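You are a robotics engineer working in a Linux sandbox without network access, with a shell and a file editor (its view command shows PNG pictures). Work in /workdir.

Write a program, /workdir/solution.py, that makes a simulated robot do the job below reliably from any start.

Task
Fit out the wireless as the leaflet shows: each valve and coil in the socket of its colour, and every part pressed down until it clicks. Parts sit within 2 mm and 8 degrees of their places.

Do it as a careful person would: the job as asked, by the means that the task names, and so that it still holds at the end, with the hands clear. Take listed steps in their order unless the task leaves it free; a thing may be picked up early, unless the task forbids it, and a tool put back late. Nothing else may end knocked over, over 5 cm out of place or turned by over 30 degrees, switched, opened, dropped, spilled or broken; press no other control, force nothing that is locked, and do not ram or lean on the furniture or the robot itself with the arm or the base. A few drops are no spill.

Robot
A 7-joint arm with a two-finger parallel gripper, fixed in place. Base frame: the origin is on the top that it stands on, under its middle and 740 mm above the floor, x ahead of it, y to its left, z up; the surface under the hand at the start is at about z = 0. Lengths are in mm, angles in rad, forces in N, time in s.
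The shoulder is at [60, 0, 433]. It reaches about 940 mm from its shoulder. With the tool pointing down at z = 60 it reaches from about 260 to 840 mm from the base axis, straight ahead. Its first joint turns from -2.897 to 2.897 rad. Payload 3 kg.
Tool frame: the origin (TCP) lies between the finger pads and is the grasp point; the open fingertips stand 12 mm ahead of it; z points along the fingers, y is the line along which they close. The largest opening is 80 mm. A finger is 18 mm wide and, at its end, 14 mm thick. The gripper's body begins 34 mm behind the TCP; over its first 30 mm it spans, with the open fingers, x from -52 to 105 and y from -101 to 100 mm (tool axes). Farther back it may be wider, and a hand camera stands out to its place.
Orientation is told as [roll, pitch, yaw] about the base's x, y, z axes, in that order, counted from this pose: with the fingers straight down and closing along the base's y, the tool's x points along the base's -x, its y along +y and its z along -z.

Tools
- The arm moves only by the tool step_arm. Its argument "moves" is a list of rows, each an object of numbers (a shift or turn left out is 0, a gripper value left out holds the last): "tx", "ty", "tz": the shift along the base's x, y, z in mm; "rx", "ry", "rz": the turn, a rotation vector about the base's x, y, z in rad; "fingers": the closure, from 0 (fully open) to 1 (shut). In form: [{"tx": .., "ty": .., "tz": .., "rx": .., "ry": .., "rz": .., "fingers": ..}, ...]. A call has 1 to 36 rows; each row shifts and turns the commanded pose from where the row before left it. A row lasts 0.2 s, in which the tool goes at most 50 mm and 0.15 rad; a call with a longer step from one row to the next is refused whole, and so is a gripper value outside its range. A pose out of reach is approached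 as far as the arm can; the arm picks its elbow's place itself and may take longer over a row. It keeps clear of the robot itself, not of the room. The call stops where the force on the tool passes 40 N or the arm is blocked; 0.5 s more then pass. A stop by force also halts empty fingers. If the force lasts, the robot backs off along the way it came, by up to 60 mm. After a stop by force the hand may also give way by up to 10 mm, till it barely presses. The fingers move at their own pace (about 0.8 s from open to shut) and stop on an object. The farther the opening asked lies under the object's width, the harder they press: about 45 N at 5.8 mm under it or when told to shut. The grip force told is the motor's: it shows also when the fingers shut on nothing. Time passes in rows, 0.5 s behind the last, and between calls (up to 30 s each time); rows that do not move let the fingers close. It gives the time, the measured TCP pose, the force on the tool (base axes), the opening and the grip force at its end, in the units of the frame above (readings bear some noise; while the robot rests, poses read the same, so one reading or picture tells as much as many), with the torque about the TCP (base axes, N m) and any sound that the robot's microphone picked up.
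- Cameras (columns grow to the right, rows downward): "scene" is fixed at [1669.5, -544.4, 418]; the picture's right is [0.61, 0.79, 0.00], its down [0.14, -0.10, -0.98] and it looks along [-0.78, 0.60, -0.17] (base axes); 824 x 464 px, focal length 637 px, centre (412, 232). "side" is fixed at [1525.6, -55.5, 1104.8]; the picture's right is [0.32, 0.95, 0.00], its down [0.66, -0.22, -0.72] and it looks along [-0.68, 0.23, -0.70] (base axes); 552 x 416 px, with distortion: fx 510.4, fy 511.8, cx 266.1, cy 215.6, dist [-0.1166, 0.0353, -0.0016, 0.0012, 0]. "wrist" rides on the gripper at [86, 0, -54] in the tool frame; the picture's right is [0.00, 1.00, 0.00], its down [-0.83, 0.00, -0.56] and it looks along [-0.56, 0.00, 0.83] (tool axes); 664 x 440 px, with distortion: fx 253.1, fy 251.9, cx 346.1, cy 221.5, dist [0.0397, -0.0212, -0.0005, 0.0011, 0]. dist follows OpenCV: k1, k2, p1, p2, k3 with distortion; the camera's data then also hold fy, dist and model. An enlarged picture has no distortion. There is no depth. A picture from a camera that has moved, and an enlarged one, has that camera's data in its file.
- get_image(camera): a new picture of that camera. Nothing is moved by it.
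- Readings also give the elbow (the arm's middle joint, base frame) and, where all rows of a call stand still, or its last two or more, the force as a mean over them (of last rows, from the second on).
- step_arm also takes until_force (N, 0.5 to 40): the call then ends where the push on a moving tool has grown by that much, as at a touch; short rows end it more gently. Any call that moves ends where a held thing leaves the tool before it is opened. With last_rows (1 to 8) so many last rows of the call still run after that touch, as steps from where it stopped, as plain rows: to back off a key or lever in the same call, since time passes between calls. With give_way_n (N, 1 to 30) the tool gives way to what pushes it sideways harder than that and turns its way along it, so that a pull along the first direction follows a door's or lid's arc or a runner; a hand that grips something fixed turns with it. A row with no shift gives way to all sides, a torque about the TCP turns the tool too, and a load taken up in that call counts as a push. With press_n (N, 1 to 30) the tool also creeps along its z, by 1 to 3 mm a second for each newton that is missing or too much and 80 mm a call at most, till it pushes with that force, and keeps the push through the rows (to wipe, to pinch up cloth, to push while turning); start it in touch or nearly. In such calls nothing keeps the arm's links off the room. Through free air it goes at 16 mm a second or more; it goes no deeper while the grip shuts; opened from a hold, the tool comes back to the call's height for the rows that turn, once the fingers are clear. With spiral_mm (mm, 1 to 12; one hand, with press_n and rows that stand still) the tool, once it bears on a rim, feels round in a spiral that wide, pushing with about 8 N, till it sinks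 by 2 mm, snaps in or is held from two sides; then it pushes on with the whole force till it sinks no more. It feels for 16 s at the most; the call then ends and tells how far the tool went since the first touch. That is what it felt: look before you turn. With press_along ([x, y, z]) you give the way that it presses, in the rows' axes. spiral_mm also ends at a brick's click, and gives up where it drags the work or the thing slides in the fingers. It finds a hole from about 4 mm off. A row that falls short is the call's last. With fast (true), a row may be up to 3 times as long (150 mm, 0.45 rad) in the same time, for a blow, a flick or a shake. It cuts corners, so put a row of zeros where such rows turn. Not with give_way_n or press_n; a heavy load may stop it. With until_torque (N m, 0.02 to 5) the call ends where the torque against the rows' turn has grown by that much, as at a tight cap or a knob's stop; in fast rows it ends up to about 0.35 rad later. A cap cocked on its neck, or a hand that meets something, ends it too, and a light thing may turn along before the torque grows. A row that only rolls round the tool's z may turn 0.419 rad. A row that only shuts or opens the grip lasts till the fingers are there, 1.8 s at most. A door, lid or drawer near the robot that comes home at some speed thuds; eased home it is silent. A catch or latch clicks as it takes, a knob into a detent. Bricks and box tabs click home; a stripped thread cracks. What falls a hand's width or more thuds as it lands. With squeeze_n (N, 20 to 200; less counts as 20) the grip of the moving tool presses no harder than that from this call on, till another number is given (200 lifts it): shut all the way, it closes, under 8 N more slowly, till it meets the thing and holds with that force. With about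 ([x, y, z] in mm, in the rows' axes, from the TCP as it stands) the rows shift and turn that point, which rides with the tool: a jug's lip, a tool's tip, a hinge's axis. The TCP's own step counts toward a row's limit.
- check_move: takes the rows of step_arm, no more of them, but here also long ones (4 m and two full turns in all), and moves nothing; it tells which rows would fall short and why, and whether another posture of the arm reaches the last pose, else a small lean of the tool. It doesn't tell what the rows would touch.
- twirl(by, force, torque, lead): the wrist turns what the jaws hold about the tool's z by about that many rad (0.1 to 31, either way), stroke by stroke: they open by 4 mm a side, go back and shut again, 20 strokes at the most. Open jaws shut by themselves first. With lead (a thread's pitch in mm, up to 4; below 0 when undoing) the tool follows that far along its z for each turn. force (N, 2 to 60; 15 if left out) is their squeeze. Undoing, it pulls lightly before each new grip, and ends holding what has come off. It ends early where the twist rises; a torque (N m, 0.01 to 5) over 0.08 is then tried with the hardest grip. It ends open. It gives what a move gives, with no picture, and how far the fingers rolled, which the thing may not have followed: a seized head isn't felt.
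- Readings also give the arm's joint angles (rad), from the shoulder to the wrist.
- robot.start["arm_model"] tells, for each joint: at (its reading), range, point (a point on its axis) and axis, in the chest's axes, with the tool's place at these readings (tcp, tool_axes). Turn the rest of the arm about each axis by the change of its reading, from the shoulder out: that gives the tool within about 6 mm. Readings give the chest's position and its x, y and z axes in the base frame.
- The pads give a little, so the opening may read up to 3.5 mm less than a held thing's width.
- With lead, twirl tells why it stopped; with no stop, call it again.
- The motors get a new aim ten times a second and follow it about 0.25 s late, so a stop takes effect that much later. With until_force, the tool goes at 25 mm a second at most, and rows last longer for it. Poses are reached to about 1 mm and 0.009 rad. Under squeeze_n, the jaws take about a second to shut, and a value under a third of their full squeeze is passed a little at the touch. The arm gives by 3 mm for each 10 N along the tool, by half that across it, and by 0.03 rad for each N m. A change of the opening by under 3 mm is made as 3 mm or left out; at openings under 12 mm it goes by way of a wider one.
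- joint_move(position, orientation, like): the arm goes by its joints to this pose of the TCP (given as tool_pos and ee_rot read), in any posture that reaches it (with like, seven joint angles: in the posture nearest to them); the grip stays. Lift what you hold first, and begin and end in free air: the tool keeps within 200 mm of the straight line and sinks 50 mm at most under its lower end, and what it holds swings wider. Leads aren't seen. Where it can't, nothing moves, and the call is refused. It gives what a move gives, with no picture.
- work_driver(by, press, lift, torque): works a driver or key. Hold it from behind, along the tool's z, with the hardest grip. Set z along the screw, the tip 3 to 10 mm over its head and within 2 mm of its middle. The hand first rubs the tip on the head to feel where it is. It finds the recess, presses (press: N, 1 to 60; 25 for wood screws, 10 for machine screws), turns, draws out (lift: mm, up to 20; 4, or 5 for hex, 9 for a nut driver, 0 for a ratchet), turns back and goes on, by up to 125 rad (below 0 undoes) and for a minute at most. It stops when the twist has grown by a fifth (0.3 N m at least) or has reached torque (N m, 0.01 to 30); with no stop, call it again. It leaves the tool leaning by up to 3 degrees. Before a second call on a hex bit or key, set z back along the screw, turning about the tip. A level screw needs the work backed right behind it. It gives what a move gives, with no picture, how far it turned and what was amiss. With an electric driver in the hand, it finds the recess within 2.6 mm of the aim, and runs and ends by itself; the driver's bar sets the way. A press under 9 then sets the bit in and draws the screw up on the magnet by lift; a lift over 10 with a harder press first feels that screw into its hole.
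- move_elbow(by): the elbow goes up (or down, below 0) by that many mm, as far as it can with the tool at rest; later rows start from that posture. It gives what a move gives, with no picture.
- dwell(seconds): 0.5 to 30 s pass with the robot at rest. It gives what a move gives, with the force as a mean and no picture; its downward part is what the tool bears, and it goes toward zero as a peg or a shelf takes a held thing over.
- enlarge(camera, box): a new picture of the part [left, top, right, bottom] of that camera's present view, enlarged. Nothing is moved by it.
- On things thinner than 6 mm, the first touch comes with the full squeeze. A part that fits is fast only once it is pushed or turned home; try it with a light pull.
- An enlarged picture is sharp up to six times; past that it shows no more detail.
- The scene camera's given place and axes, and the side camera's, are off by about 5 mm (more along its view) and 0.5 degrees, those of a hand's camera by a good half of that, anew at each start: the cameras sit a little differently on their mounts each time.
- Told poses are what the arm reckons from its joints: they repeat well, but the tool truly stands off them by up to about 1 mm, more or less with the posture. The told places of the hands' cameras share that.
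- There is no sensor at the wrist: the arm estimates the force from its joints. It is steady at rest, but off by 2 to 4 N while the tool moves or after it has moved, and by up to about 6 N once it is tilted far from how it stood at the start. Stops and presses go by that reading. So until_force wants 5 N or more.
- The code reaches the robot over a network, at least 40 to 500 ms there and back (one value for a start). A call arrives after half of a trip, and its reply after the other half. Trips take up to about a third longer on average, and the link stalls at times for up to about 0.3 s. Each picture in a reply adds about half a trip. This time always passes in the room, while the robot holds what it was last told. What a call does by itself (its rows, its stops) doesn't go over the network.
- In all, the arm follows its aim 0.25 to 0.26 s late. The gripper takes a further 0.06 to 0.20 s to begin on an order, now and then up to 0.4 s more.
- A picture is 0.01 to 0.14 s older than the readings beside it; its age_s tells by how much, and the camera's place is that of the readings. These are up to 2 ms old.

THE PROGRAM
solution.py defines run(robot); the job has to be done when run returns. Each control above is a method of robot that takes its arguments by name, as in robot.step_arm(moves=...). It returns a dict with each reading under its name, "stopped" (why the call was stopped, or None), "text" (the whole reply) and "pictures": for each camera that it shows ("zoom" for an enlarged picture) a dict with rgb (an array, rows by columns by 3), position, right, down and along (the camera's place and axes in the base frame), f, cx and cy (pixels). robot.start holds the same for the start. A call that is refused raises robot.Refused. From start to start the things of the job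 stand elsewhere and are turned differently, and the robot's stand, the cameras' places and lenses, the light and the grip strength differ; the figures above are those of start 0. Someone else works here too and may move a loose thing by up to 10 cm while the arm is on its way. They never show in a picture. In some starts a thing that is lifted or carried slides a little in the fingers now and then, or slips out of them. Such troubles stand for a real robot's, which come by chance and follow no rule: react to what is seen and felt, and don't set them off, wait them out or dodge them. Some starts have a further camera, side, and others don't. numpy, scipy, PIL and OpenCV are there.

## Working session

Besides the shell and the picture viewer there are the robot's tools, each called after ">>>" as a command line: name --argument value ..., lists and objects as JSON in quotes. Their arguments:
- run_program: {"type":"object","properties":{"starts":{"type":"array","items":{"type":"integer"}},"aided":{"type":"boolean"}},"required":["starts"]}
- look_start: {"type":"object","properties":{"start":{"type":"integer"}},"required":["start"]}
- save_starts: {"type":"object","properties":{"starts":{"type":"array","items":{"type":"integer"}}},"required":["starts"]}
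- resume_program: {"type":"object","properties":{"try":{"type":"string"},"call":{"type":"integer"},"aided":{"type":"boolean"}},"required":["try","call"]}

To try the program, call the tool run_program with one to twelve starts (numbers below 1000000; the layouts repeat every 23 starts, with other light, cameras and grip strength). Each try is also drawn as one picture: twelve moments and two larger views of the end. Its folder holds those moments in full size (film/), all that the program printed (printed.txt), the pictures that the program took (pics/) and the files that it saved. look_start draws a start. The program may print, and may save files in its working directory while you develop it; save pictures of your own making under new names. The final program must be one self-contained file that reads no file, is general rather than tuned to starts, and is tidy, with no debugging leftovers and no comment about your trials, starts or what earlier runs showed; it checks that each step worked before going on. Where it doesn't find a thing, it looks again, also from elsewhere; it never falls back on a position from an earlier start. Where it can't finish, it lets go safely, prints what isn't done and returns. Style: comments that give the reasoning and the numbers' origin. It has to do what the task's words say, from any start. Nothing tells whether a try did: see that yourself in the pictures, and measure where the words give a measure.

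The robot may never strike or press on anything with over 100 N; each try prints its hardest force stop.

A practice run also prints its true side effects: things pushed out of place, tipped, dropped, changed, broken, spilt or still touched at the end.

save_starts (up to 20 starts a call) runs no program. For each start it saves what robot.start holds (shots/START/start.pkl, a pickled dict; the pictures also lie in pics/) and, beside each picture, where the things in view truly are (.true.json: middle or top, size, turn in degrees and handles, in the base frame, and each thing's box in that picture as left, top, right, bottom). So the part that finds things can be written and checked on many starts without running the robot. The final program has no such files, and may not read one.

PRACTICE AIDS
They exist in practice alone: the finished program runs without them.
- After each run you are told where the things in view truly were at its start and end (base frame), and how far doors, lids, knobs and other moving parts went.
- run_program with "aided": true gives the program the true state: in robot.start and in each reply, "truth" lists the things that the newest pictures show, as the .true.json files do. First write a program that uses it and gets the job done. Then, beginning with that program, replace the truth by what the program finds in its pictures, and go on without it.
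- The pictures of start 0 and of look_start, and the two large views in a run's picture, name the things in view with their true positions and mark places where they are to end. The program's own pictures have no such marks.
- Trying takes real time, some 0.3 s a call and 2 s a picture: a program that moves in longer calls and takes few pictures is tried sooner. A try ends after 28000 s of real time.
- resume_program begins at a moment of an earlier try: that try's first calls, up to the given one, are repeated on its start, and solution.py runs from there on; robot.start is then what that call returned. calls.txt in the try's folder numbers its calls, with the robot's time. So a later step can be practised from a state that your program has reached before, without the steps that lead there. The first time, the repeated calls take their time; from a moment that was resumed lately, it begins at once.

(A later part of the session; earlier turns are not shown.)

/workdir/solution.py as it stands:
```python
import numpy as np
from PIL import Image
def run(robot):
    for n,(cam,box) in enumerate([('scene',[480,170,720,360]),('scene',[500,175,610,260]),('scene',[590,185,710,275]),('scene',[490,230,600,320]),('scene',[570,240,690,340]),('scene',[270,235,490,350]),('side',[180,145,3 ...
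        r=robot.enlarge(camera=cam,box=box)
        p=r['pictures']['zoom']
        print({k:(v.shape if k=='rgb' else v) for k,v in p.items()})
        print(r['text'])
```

View /workdir/pics/a.png

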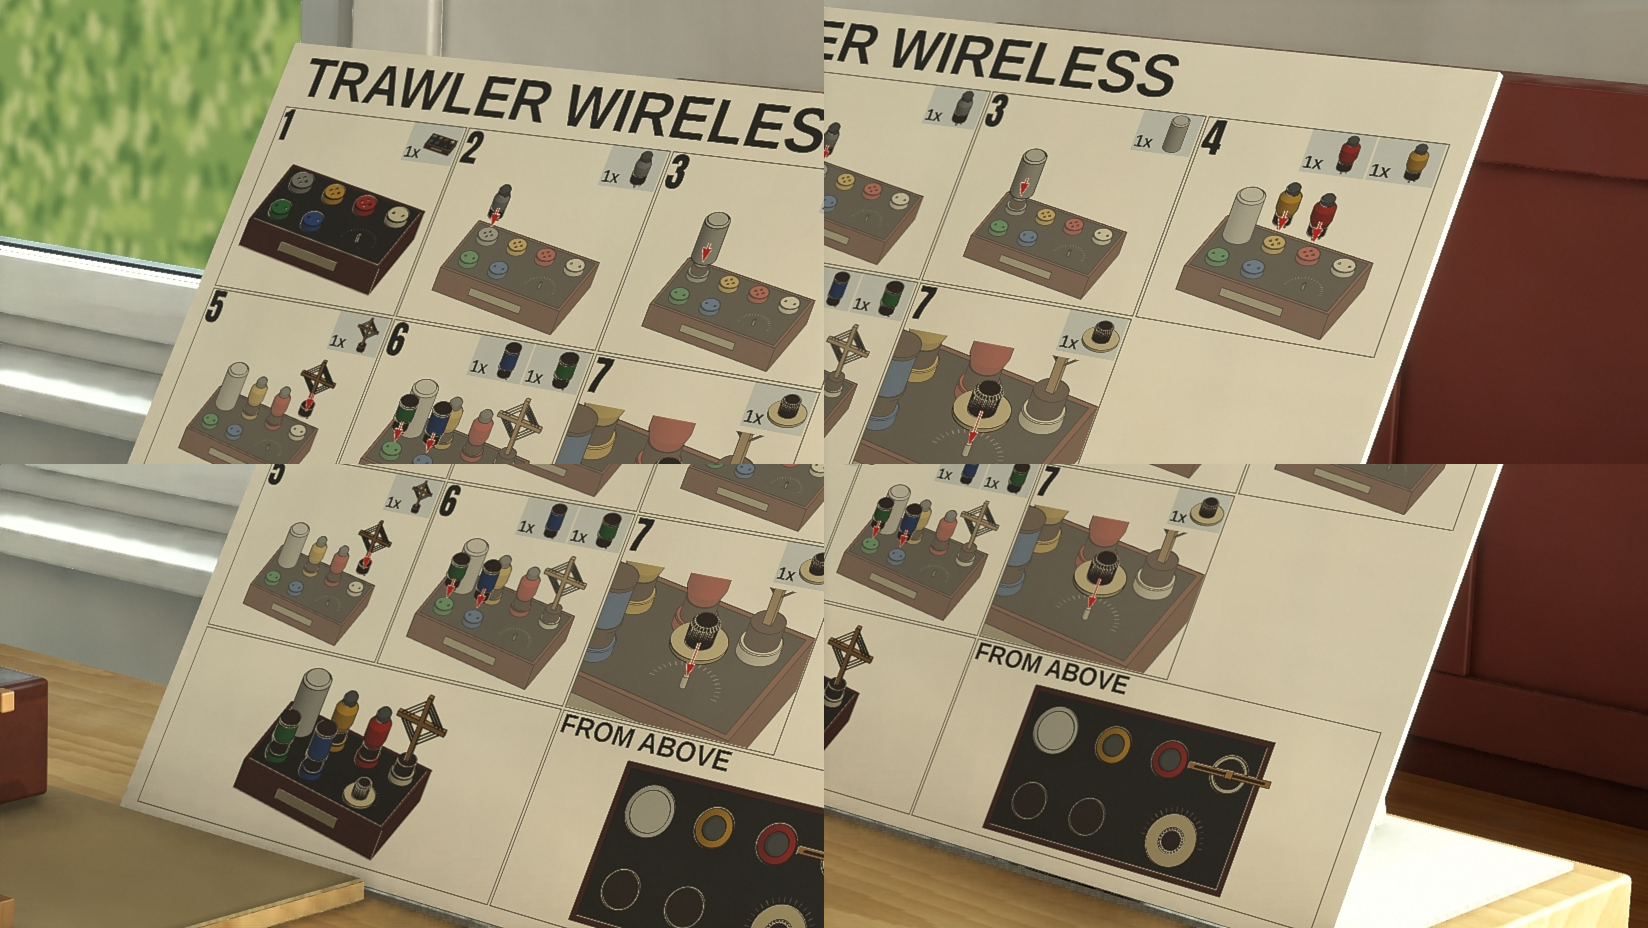

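View /workdir/pics/b.png

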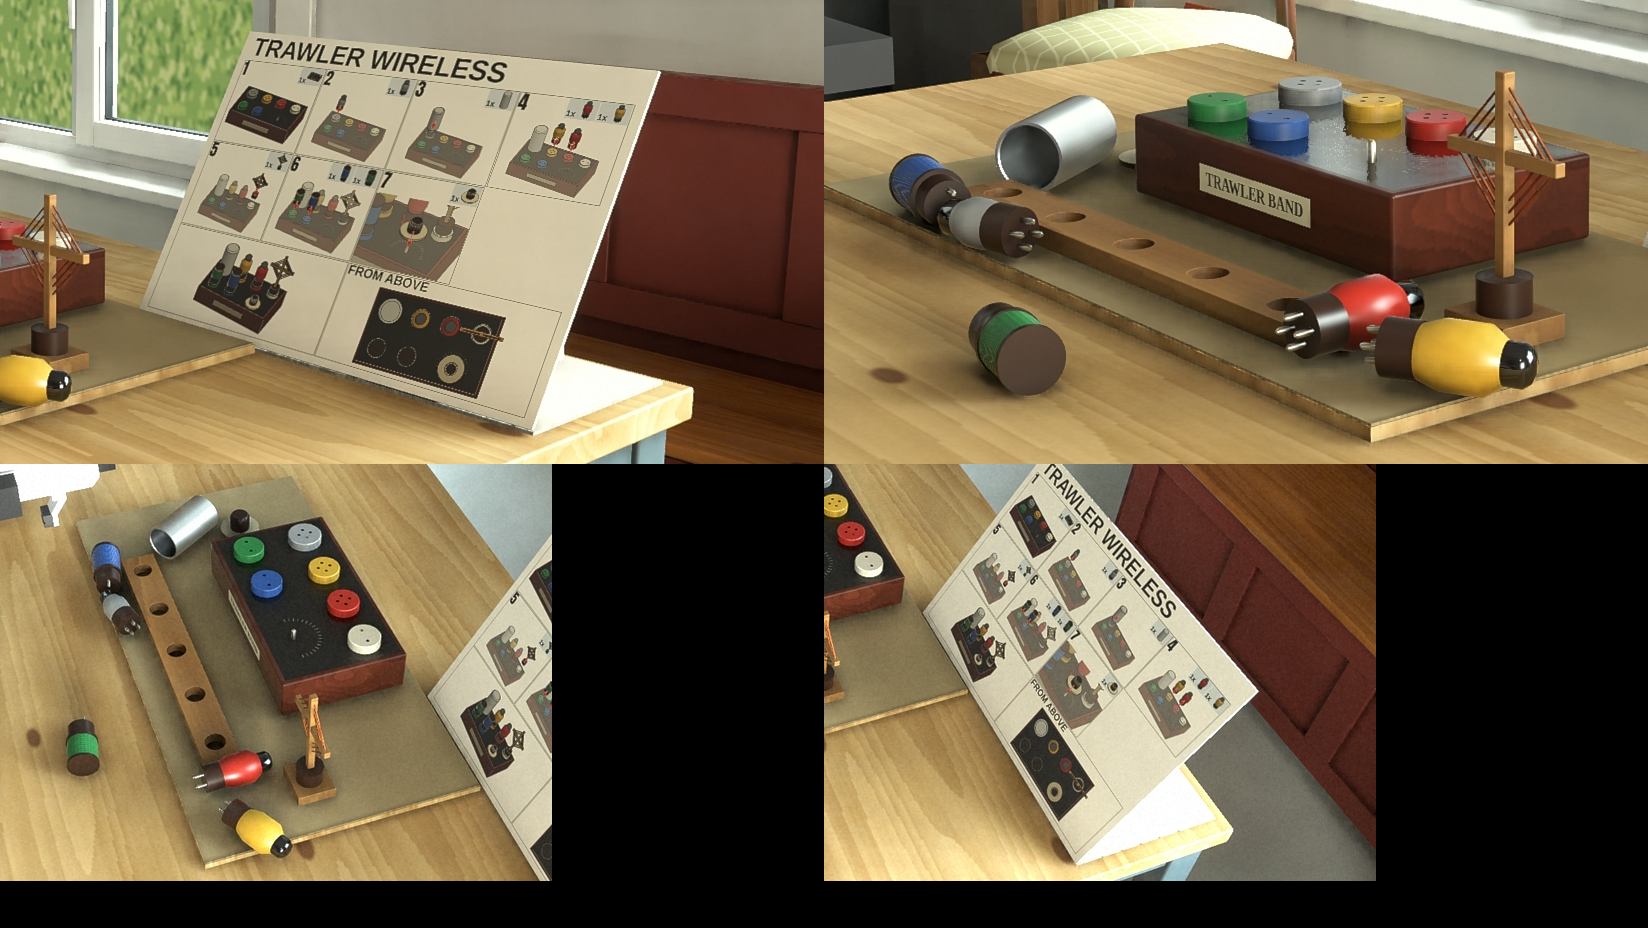

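View /workdir/pics/m_side0.png

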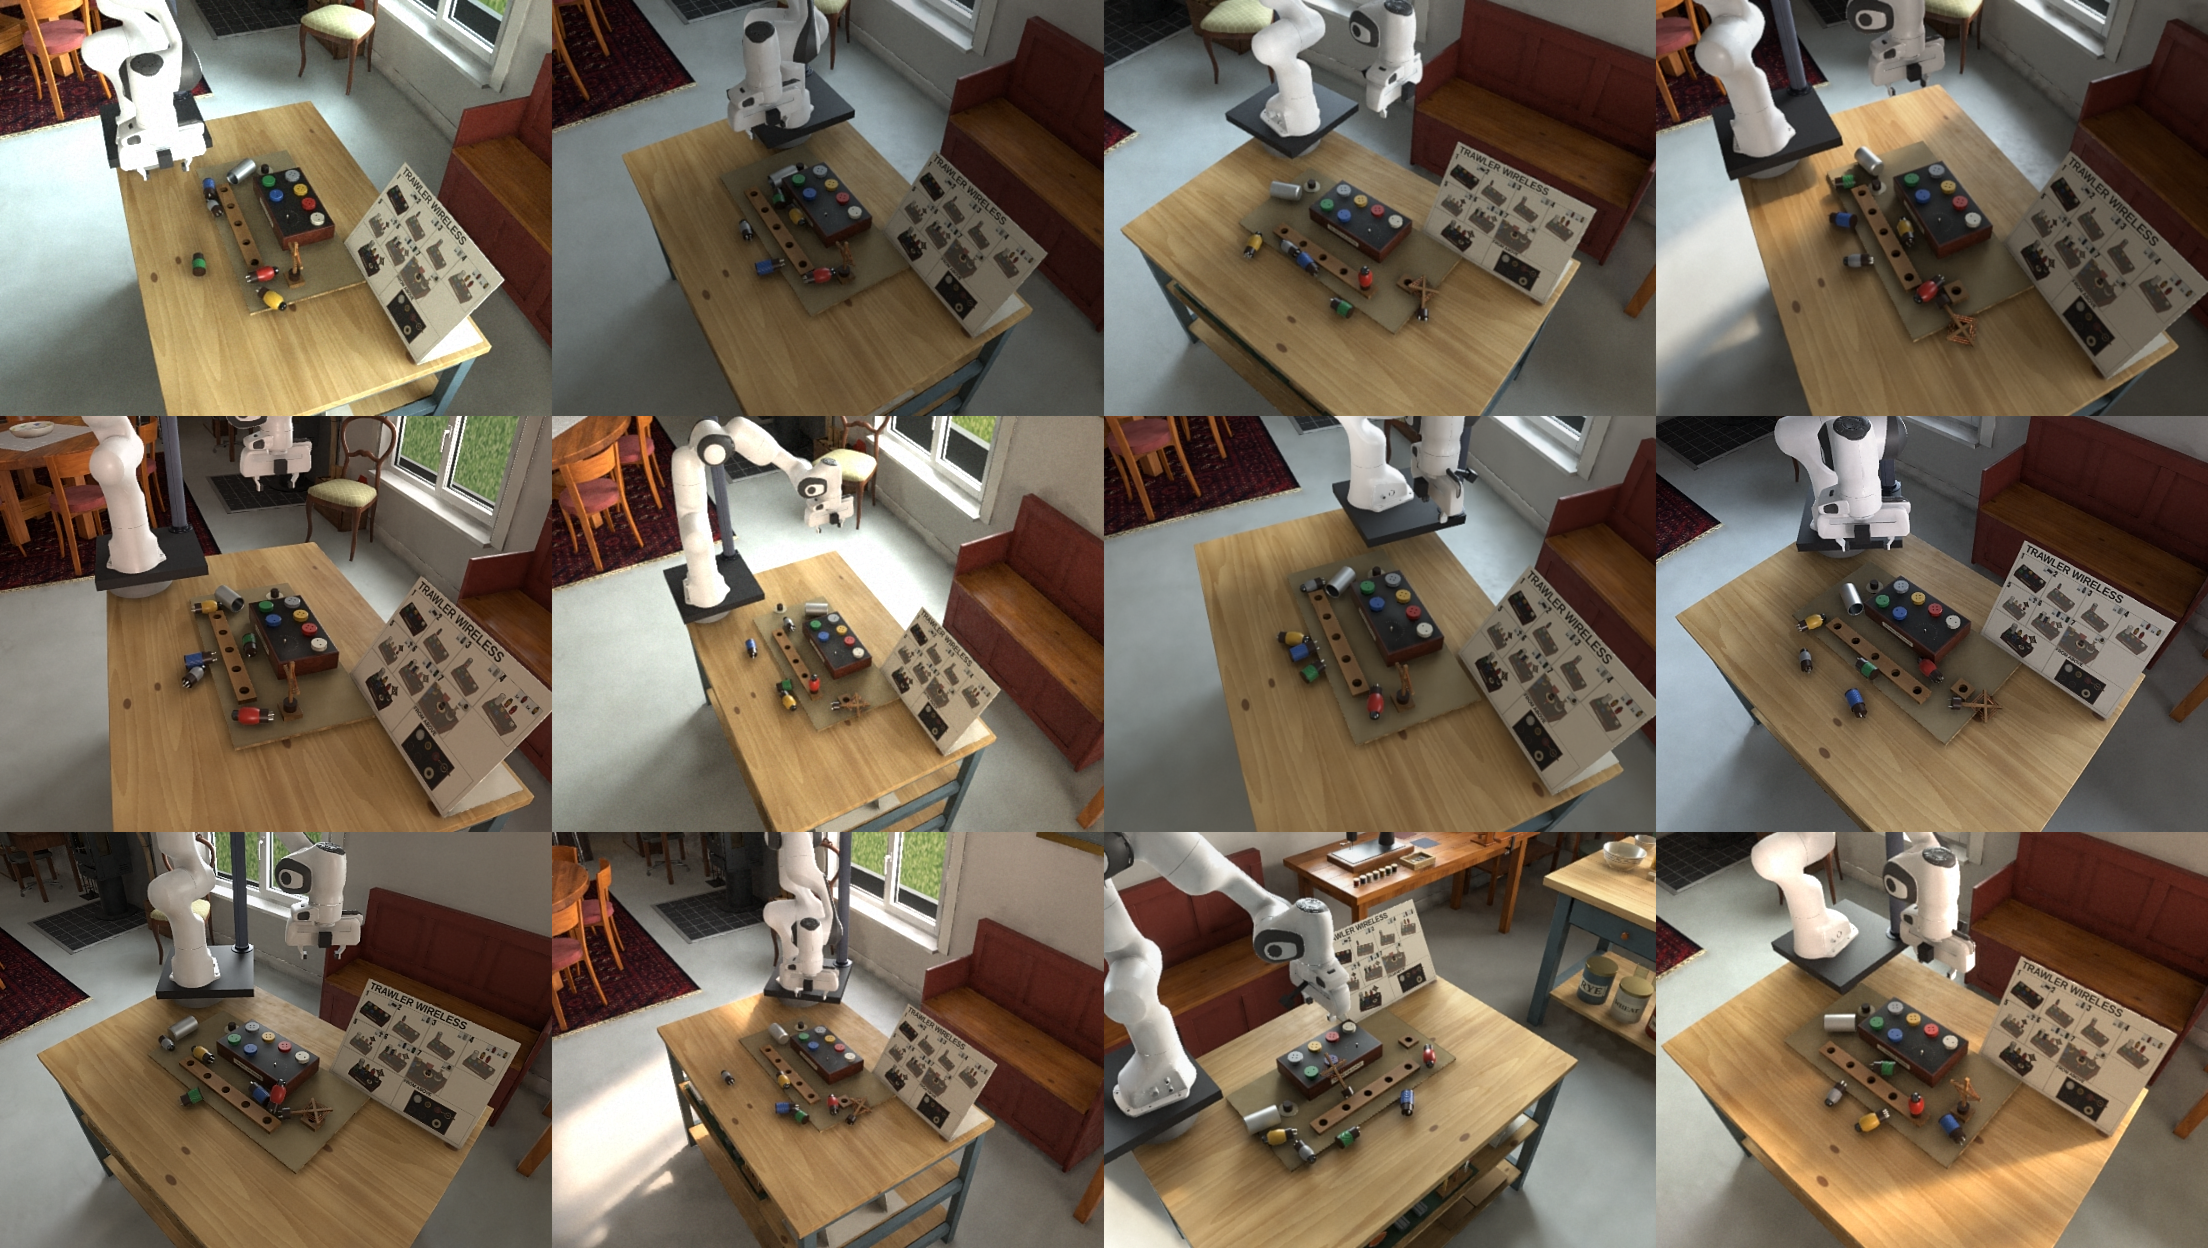

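View /workdir/pics/m_scene1.png

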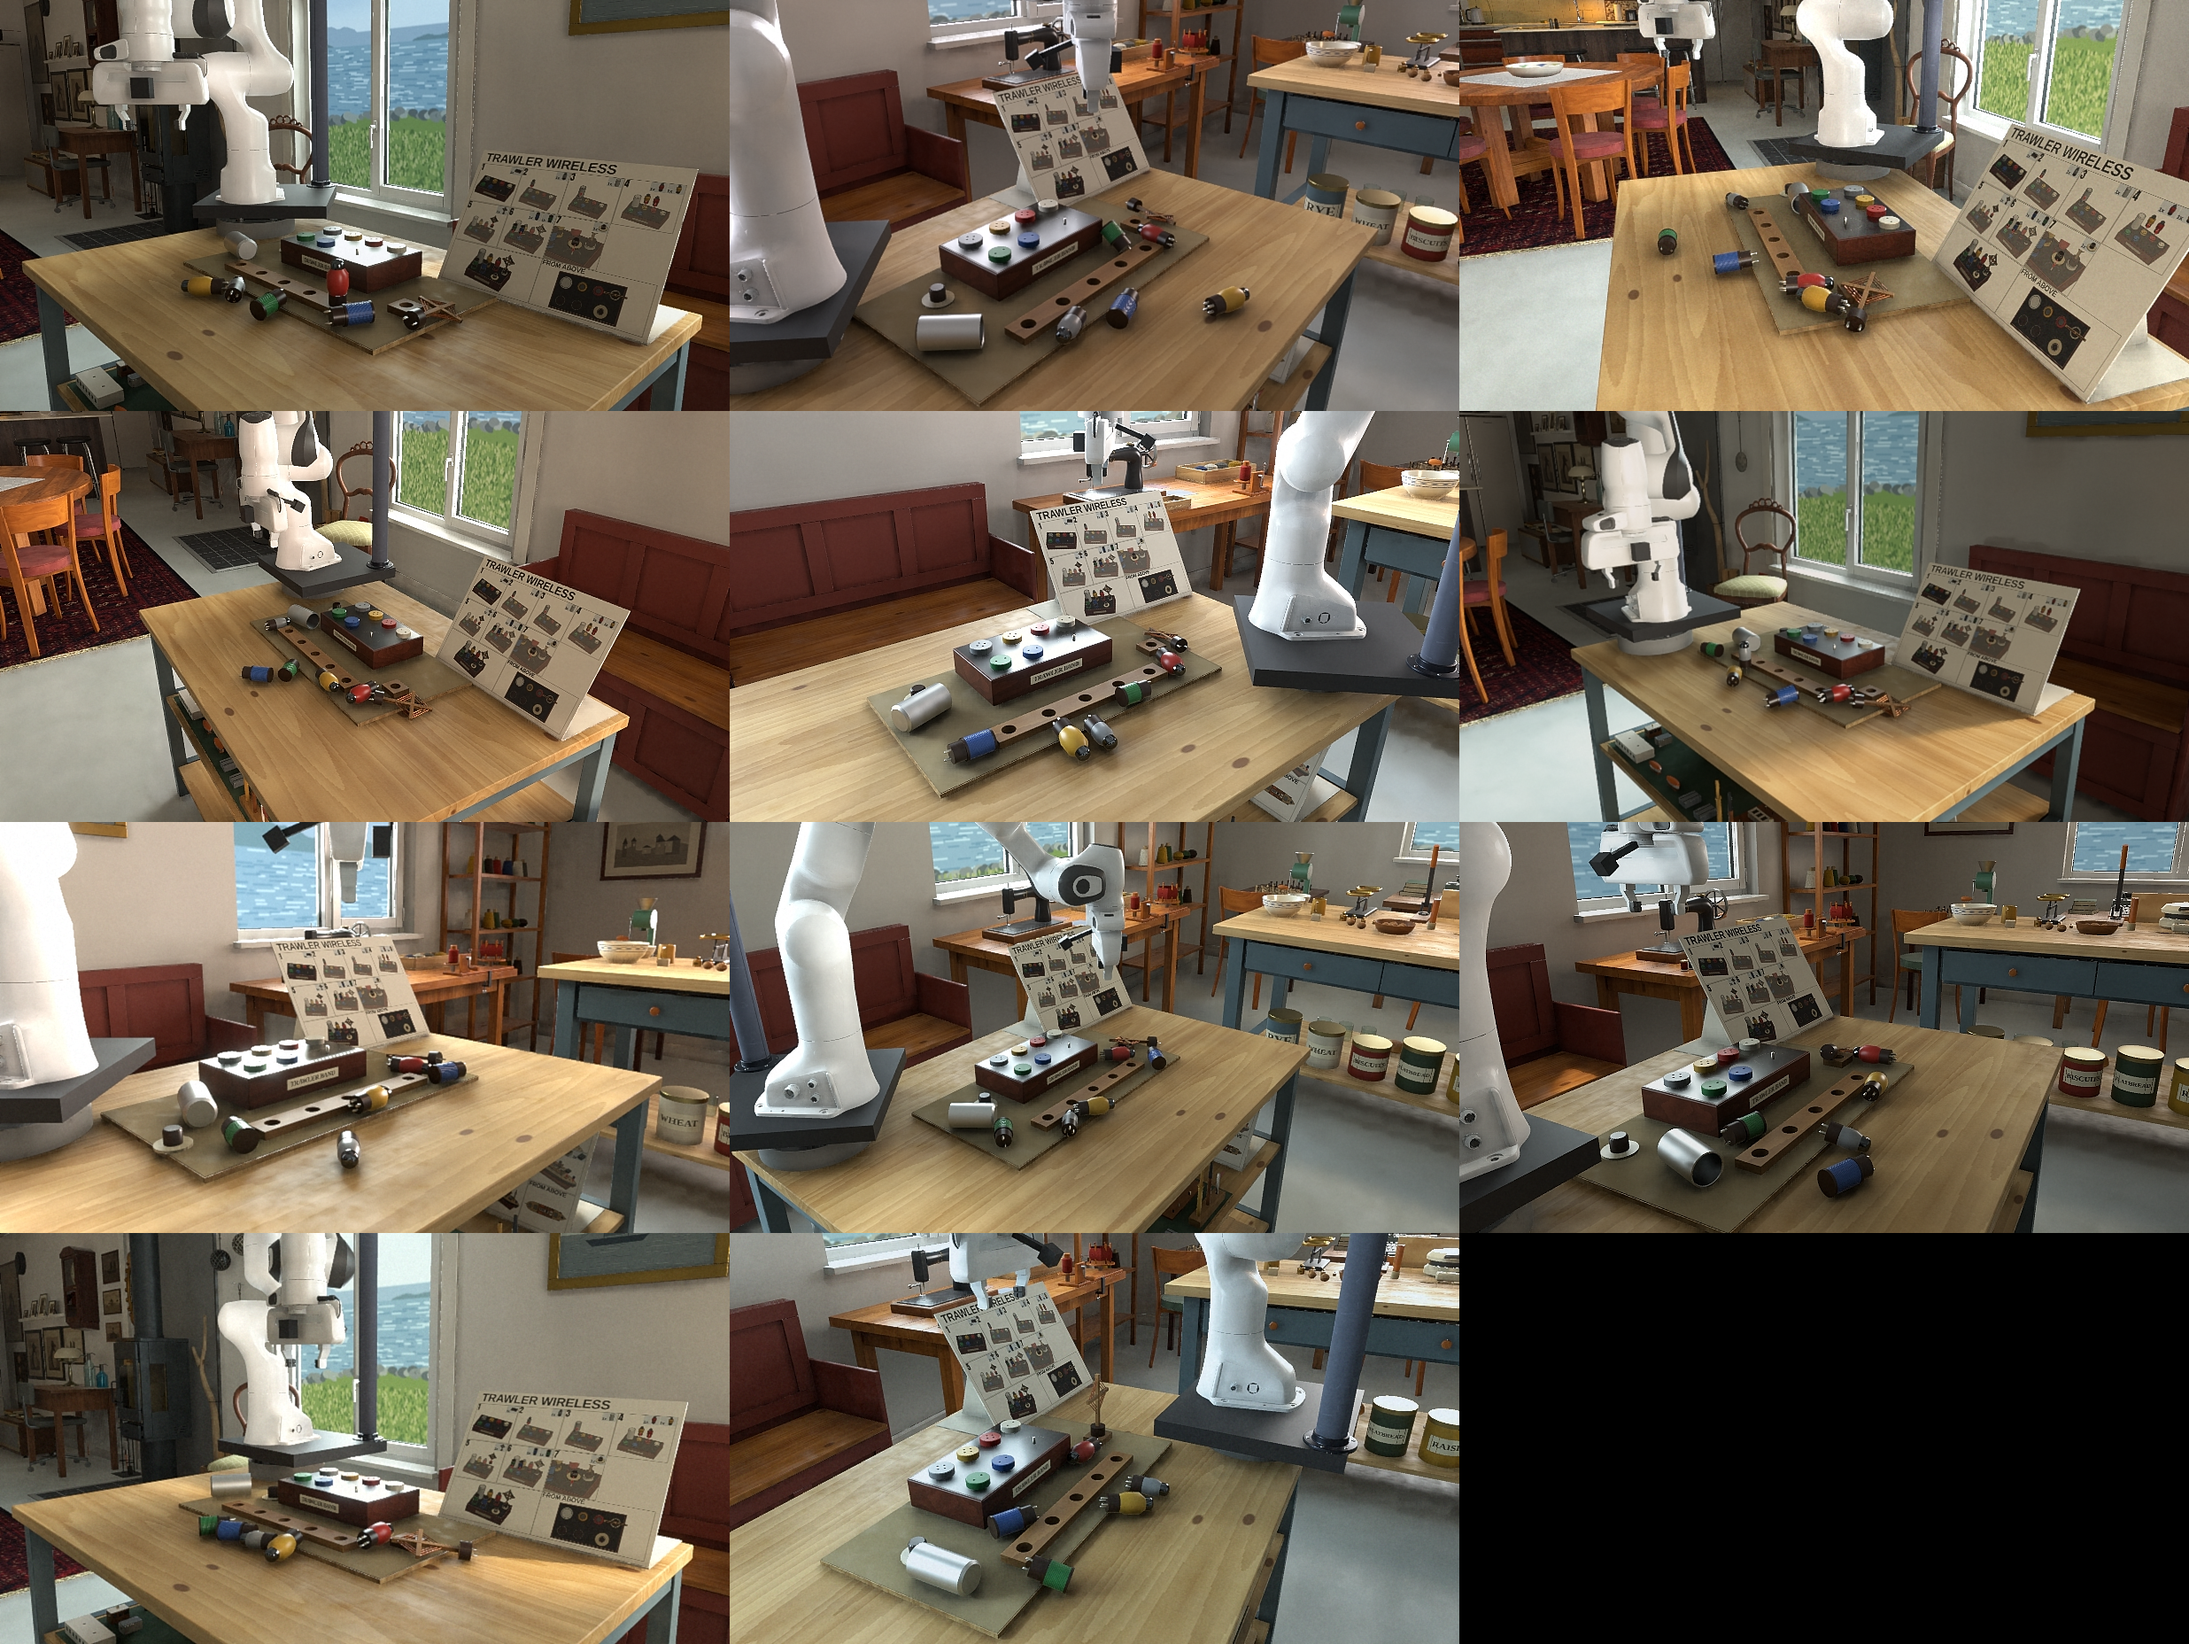

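```bash
cd /workdir; cat > explib.py <<'E'
import numpy as np, pickle, time
from scipy.spatial.transform import Rotation as Rot
R0=np.diag([-1.,1,-1])
def rot_of(r): return Rot.from_euler('xyz',r['ee_rot']).as_matrix()@R0
def rpy(R): return Rot.from_matrix(R@R0).as_euler('xyz').tolist()
def Rz(a): return Rot.from_euler('z',a).as_matrix()
def Ry(a): return Rot.from_euler('y',a).as_matrix()
def Rx(a): return Rot.from_euler('x',a).as_matrix()
D=np.pi/180
class B:
    def __init__(s,robot):
        s.r=robot; s.last=robot.start; s.log=[]
    @property
    def p(s): return np.array(s.last['tool_pos'])
    @property
    def R(s): return rot_of(s.last)
    def go(s,p,R=None,step=40,f=None,**k):
        R=s.R if R is None else R
        d=np.array(p)-s.p; w=Rot.from_matrix(R@s.R.T).as_rotvec()
        n=int(max(1,np.ceil(np.linalg.norm(d)/step),np.ceil(np.linalg.norm(w)/.13)))
        row=dict(zip(('tx','ty','tz','rx','ry','rz'),map(float,list(d/n)+list(w/n))))
        if f is not None: row['fingers']=f
        while n>0:
            s.last=s.r.step_arm(moves=[row]*min(n,36),**k); n-=36
        print('go',np.round(p,1),'->',s.last['tool_pos'],s.last['ee_rot'],s.last['stopped'],np.round(s.last['joint angles'],2),s.last['wrist_force'])
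        return s.last
    def grip(s,f,**k):
        s.last=s.r.step_arm(moves=[{'fingers':f}],**k); print('grip',s.last['gripper_width'],s.last['grip_force']); return s.last
    def pic(s,cam='wrist',box=None,name=''):
        r=s.r.get_image(camera=cam) if box is None else s.r.enlarge(camera=cam,box=[float(x) for x in box])
        p=dict(r['pictures'][cam if box is None else 'zoom']); p['state']={k:v for k,v in s.last.items() if k!='pictures'}; p['name']=name; p['truth']=r.get('truth')
        s.log.append(p); return p
    def look(s,target,dist,yaw,pitch=0,zoom=3,name=''):
        # camera axis through target
        R=Rz(yaw)@Ry(pitch)@R0
        al=R@np.array([-.5616,0,.8274]); c=np.array(target)-al*dist
        s.go(c-R@np.array([86,0,-54.]),R)
        w,h=332/zoom,220/zoom
        return s.pic('wrist',[346-w,221-h,346+w,221+h],name)
    def save(s): pickle.dump(s.log,open('log.pkl','wb'))
E
cat > e1.py <<'E'
def run(robot):
    b=B(robot)
    r=b.go([480,250,330]); print(r['text'], r.keys(), list(r.get('pictures',{})))
    t=time.time()
    b.look([480,375,60],330,90*D,34*D,2.0,'case')
    b.pic()
    for x,y in ((380,410),(450,410),(520,410),(585,410),(380,340),(450,340),(555,340)):
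        b.look([x,y,70],200,90*D,34*D,4.0,'sock')
    b.go([480,250,330])
    b.look([480,205,24],330,90*D,34*D,1.8,'rack')
    b.look([264,362,24],220,90*D,34*D,5,'knob')
    b.look([264,362,24],220,90*D,0*D,5,'knob')
    b.look([263,282,36],250,90*D,34*D,3,'can')
    b.look([313,158,29],200,90*D,34*D,3,'blue')
    b.look([391,155,26],200,90*D,34*D,3,'grey')
    b.look([587,58,19],200,90*D,34*D,3,'green')
    b.go([600,150,330])
    b.look([692,210,29],280,0*D,20*D,4,'red')
    b.look([725,290,86],300,90*D,-10*D,3,'aerial')
    print(time.time()-t)
    b.save()
E
cat explib.py e1.py > solution.py
```

```text
(no output)
```

>>> run_program --starts '[0]' --aided true

```text
start 0: the program ran to its end; ended at 45 s after 38 calls; force stops 0; side effects: none; picture: runs/004_start0/film.png
truly, at the start (base frame, mm): grey radio valve middle [391.0, 155.0, 26.0], turned 103.0 degrees; gold radio valve middle [776.0, 208.0, 29.0], turned 114.0 degrees; red radio valve middle [692.0, 210.0, 29.0], turned -178.0 degrees; green tuning coil middle [587.0, 58.0, 19.0], turned 79.0 degrees; blue tuning coil middle [313.0, 158.0, 29.0], turned 79.0 degrees; frame aerial middle [725.0, 290.0, 86.0], turned 0.0 degrees; screening can middle [263.0, 282.0, 36.0], turned 33.0 degrees; tuning knob middle [264.0, 362.0, 24.0], turned -116.0 degrees; beige work board middle [480.0, 310.0, 12.0], turned 0.0 degrees
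truly, at the end (base frame, mm): grey radio valve middle [391.0, 155.0, 26.0], turned 103.0 degrees; gold radio valve middle [776.0, 208.0, 29.0], turned 114.0 degrees; red radio valve middle [692.0, 210.0, 29.0], turned -178.0 degrees; green tuning coil middle [587.0, 58.0, 19.0], turned 79.0 degrees; blue tuning coil middle [313.0, 158.0, 29.0], turned 79.0 degrees; frame aerial middle [725.0, 290.0, 86.0], turned 0.0 degrees; screening can middle [263.0, 282.0, 36.0], turned 33.0 degrees; tuning knob middle [264.0, 362.0, 24.0], turned -116.0 degrees; beige work board middle [480.0, 310.0, 12.0], turned 0.0 degrees; wireless case middle [480.0, 375.0, 46.0], turned 0.0 degrees
 -0.52  1.52 -0.44] [-1.7, -2.0, 1.1]
go [380.  450.5 177.1] -> [380.3, 451.5, 177.3] [0.003, 0.59, 1.576] None [ 0.72  0.71  0.38  1.73 -0.52  1.34 -0.22] [-0.3, -1.1, 2.0]
go [450.  450.5 177.1] -> [449.2, 450.4, 177.3] [0.004, 0.597, 1.572] None [ 0.7   0.81  0.33  1.55 -0.56  1.4  -0.32] [-1.1, 0.2, 1.0]
go [520.  450.5 177.1] -> [519.7, 452.0, 176.9] [-0.004, 0.59, 1.571] None [ 0.68  0.93  0.28  1.32 -0.58  1.46 -0.43] [-2.3, -0.6, 2.0]
go [585.  450.5 177.1] -> [585.1, 450.3, 177.2] [0.007, 0.595, 1.576] None [ 0.69  1.11  0.24  0.97 -0.59  1.57 -0.57] [-1.5, -0.1, 1.0]
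go [380.  380.5 177.1] -> [379.3, 380.6, 176.7] [-0.007, 0.597, 1.564] None [ 0.64  0.56  0.35  1.99 -0.54  1.21 -0.22] [-0.5, -1.0, 1.6]
go [450.  380.5 177.1] -> [450.2, 380.5, 176.8] [0.005, 0.592, 1.571] None [ 0.61  0.65  0.3   1.83 -0.56  1.25 -0.33] [-1.1, -0.8, 1.5]
go [555.  380.5 177.1] -> [555.0, 380.3, 178.1] [0.002, 0.595, 1.576] None [ 0.59  0.83  0.24  1.49 -0.6   1.35 -0.5 ] [-2.1, -0.5, 0.8]
go [480 250 330] -> [481.1, 250.0, 329.1] [-0.002, 0.597, 1.576] None [ 0.43  0.18  0.28  2.11 -0.51  1.31 -0.61] [-1.2, -0.2, 1.3]
go [480.  245.1 261.1] -> [478.9, 245.1, 260.8] [0.0, 0.588, 1.569] None [ 0.42  0.29  0.26  2.16 -0.56  1.18 -0.53] [-1.6, -1.6, 1.6]
go [264.  402.5 151.1] -> [263.7, 402.7, 151.8] [0.0, 0.595, 1.571] None [ 0.75  0.56  0.43  2.11 -0.48  1.15 -0.04] [-0.9, -1.3, 2.4]
go [264.  324.4 152. ] -> [264.5, 323.5, 152.6] [0.0, -0.005, 1.574] None [ 0.45  0.25  0.44  2.73 -0.54  0.2  -0.18] [-1.7, 0.4, 0.2]
go [263.  322.4 193.1] -> [263.0, 323.2, 193.1] [-0.002, 0.599, 1.566] None [ 0.6   0.31  0.5   2.39 -0.45  1.09 -0.11] [-1.6, -2.0, 1.2]
go [313.  198.5 136.1] -> [312.8, 198.1, 135.7] [-0.003, 0.592, 1.571] None [ 0.46  0.31  0.32  2.61 -0.72  0.83 -0.13] [-1.7, -1.1, 2.0]
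go [391.  195.5 133.1] -> [391.4, 195.6, 133.1] [0.002, 0.593, 1.571] None [ 0.41  0.4   0.25  2.44 -0.76  0.87 -0.25] [-2.7, -1.0, 0.9]
go [587.   98.5 126.1] -> [587.4, 98.0, 125.9] [0.002, 0.593, 1.571] None [ 0.23  0.63  0.09  2.03 -0.84  0.88 -0.59] [-2.3, -0.1, 2.1]
go [600 150 330] -> [599.2, 150.9, 330.2] [-0.003, 0.591, 1.571] None [ 0.26  0.3   0.19  1.95 -0.62  1.25 -0.82] [-0.6, -1.4, 1.9]
go [685.8 210.  220.3] -> [686.6, 209.7, 219.0] [0.002, 0.354, -0.003] None [0.22 0.8  0.09 1.38 0.04 1.3  0.29] [-0.3, -1.6, 1.4]
go [725.  175.  262.9] -> [725.2, 174.8, 263.8] [-0.004, -0.18, 1.576] None [-0.16  0.64  0.45  1.68 -0.12  0.83 -1.3 ] [-1.4, 1.2, -0.7]
38.6369845867157
```

```bash
cd /workdir; head -30 runs/004_start0/printed.txt; ls runs/004_start0/ runs/004_start0/pics | head -80; cat > mont.py <<'E'
import sys,pickle,numpy as np
from PIL import Image, ImageDraw
def mont(ims,out,n=3,scale=1,labels=None):
    ims=[Image.fromarray(np.asarray(i)) if not isinstance(i,Image.Image) else i for i in ims]
    w=max(i.width for i in ims);h=max(i.height for i in ims)
    M=Image.new('RGB',(w*n,h*((len(ims)+n-1)//n)))
    for k,i in enumerate(ims):
        M.paste(i,((k%n)*w,(k//n)*h))
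        if labels: ImageDraw.Draw(M).text(((k%n)*w+3,(k//n)*h+3),str(labels[k]),fill=(255,255,0))
    if scale!=1: M=M.resize((int(M.width*scale),int(M.height*scale)),Image.LANCZOS)
    M.save(out)
if __name__=='__main__':
    L=pickle.load(open(sys.argv[1]+'/log.pkl','rb'))
    idx=eval(sys.argv[2]); n=int(sys.argv[3]) if len(sys.argv)>3 else 3
    mont([L[i]['rgb'] for i in idx],sys.argv[4] if len(sys.argv)>4 else '/workdir/pics/a.png',n,labels=[f"{i} {L[i]['name']}" for i in idx])
E
python3 mont.py runs/004_start0 "range(9)"; python3 mont.py runs/004_start0 "range(9,18)" 3 pics/b.png
```

```text
go [480 250 330] -> [480.4, 248.7, 329.6] [0.0, 0.001, 0.002] None [ 0.35 -0.04  0.18  2.4   0.01  0.78  0.52] [-2.0, -0.7, 0.4]
time_s: 2.8
tool_pos: [480.4, 248.7, 329.6]
ee_rot: [0.0, 0.001, 0.002]
wrist_force: [-2.0, -0.7, 0.4]
torque: [0.12, -0.22, -0.08]
gripper_width: 79.9
grip_force: 0.1
joint angles: [0.351, -0.035, 0.183, 2.396, 0.01, 0.78, 0.525]
elbow: [120.9, 37.9, 751.9]
joints allow a turn about the tool's z of: [1.396, -4.014]
chest position: [-0.1, -0.1, 433.0]
chest axes: [[1.0, 0.0, 0.0], [0.0, 1.0, 0.0], [0.0, 0.0, 1.0]] dict_keys(['stopped', 'text', 'time_s', 'tool_pos', 'ee_rot', 'wrist_force', 'torque', 'gripper_width', 'grip_force', 'joint angles', 'elbow', "joints allow a turn about the tool's z of", 'chest position', 'chest axes', 'truth', 'pictures']) []
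go [480.  415.1 297.1] -> [480.7, 414.8, 297.2] [-0.005, 0.593, 1.562] None [ 0.61  0.58  0.35  1.6  -0.52  1.52 -0.44] [-1.7, -2.0, 1.1]
go [380.  450.5 177.1] -> [380.3, 451.5, 177.3] [0.003, 0.59, 1.576] None [ 0.72  0.71  0.38  1.73 -0.52  1.34 -0.22] [-0.3, -1.1, 2.0]
go [450.  450.5 177.1] -> [449.2, 450.4, 177.3] [0.004, 0.597, 1.572] None [ 0.7   0.81  0.33  1.55 -0.56  1.4  -0.32] [-1.1, 0.2, 1.0]
go [520.  450.5 177.1] -> [519.7, 452.0, 176.9] [-0.004, 0.59, 1.571] None [ 0.68  0.93  0.28  1.32 -0.58  1.46 -0.43] [-2.3, -0.6, 2.0]
go [585.  450.5 177.1] -> [585.1, 450.3, 177.2] [0.007, 0.595, 1.576] None [ 0.69  1.11  0.24  0.97 -0.59  1.57 -0.57] [-1.5, -0.1, 1.0]
go [380.  380.5 177.1] -> [379.3, 380.6, 176.7] [-0.007, 0.597, 1.564] None [ 0.64  0.56  0.35  1.99 -0.54  1.21 -0.22] [-0.5, -1.0, 1.6]
go [450.  380.5 177.1] -> [450.2, 380.5, 176.8] [0.005, 0.592, 1.571] None [ 0.61  0.65  0.3   1.83 -0.56  1.25 -0.33] [-1.1, -0.8, 1.5]
go [555.  380.5 177.1] -> [555.0, 380.3, 178.1] [0.002, 0.595, 1.576] None [ 0.59  0.83  0.24  1.49 -0.6   1.35 -0.5 ] [-2.1, -0.5, 0.8]
go [480 250 330] -> [481.1, 250.0, 329.1] [-0.002, 0.597, 1.576] None [ 0.43  0.18  0.28  2.11 -0.51  1.31 -0.61] [-1.2, -0.2, 1.3]
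go [480.  245.1 261.1] -> [478.9, 245.1, 260.8] [0.0, 0.588, 1.569] None [ 0.42  0.29  0.26  2.16 -0.56  1.18 -0.53] [-1.6, -1.6, 1.6]
go [264.  402.5 151.1] -> [263.7, 402.7, 151.8] [0.0, 0.595, 1.571] None [ 0.75  0.56  0.43  2.11 -0.48  1.15 -0.04] [-0.9, -1.3, 2.4]
go [264.  324.4 152. ] -> [264.5, 323.5, 152.6] [0.0, -0.005, 1.574] None [ 0.45  0.25  0.44  2.73 -0.54  0.2  -0.18] [-1.7, 0.4, 0.2]
go [263.  322.4 193.1] -> [263.0, 323.2, 193.1] [-0.002, 0.599, 1.566] None [ 0.6   0.31  0.5   2.39 -0.45  1.09 -0.11] [-1.6, -2.0, 1.2]
go [313.  198.5 136.1] -> [312.8, 198.1, 135.7] [-0.003, 0.592, 1.571] None [ 0.46  0.31  0.32  2.61 -0.72  0.83 -0.13] [-1.7, -1.1, 2.0]
go [391.  195.5 133.1] -> [391.4, 195.6, 133.1] [0.002, 0.593, 1.571] None [ 0.41  0.4   0.25  2.44 -0.76  0.87 -0.25] [-2.7, -1.0, 0.9]
go [587.   98.5 126.1] -> [587.4, 98.0, 125.9] [0.002, 0.593, 1.571] None [ 0.23  0.63  0.09  2.03 -0.84  0.88 -0.59] [-2.3, -0.1, 2.1]
go [600 150 330] -> [599.2, 150.9, 330.2] [-0.003, 0.591, 1.571] None [ 0.26  0.3   0.19  1.95 -0.62  1.25 -0.82] [-0.6, -1.4, 1.9]
runs/004_start0/:
calls.txt
film
film.png
log.pkl
pics
printed.txt
solution.py

runs/004_start0/pics:
000_scene.json
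000_scene.png
000_side.json
000_side.png
000_wrist.json
000_wrist.png
004_zoom.json
004_zoom.png
005_wrist.json
005_wrist.png
007_zoom.json
007_zoom.png
009_zoom.json
009_zoom.png
012_zoom.json
012_zoom.png
014_zoom.json
014_zoom.png
016_zoom.json
016_zoom.png
019_zoom.json
019_zoom.png
021_zoom.json
021_zoom.png
025_zoom.json
025_zoom.png
027_zoom.json
027_zoom.png
029_zoom.json
029_zoom.png
032_zoom.json
032_zoom.png
034_zoom.json
034_zoom.png
036_zoom.json
036_zoom.png
039_zoom.json
039_zoom.png
043_zoom.json
043_zoom.png
045_zoom.json
045_zoom.png
```

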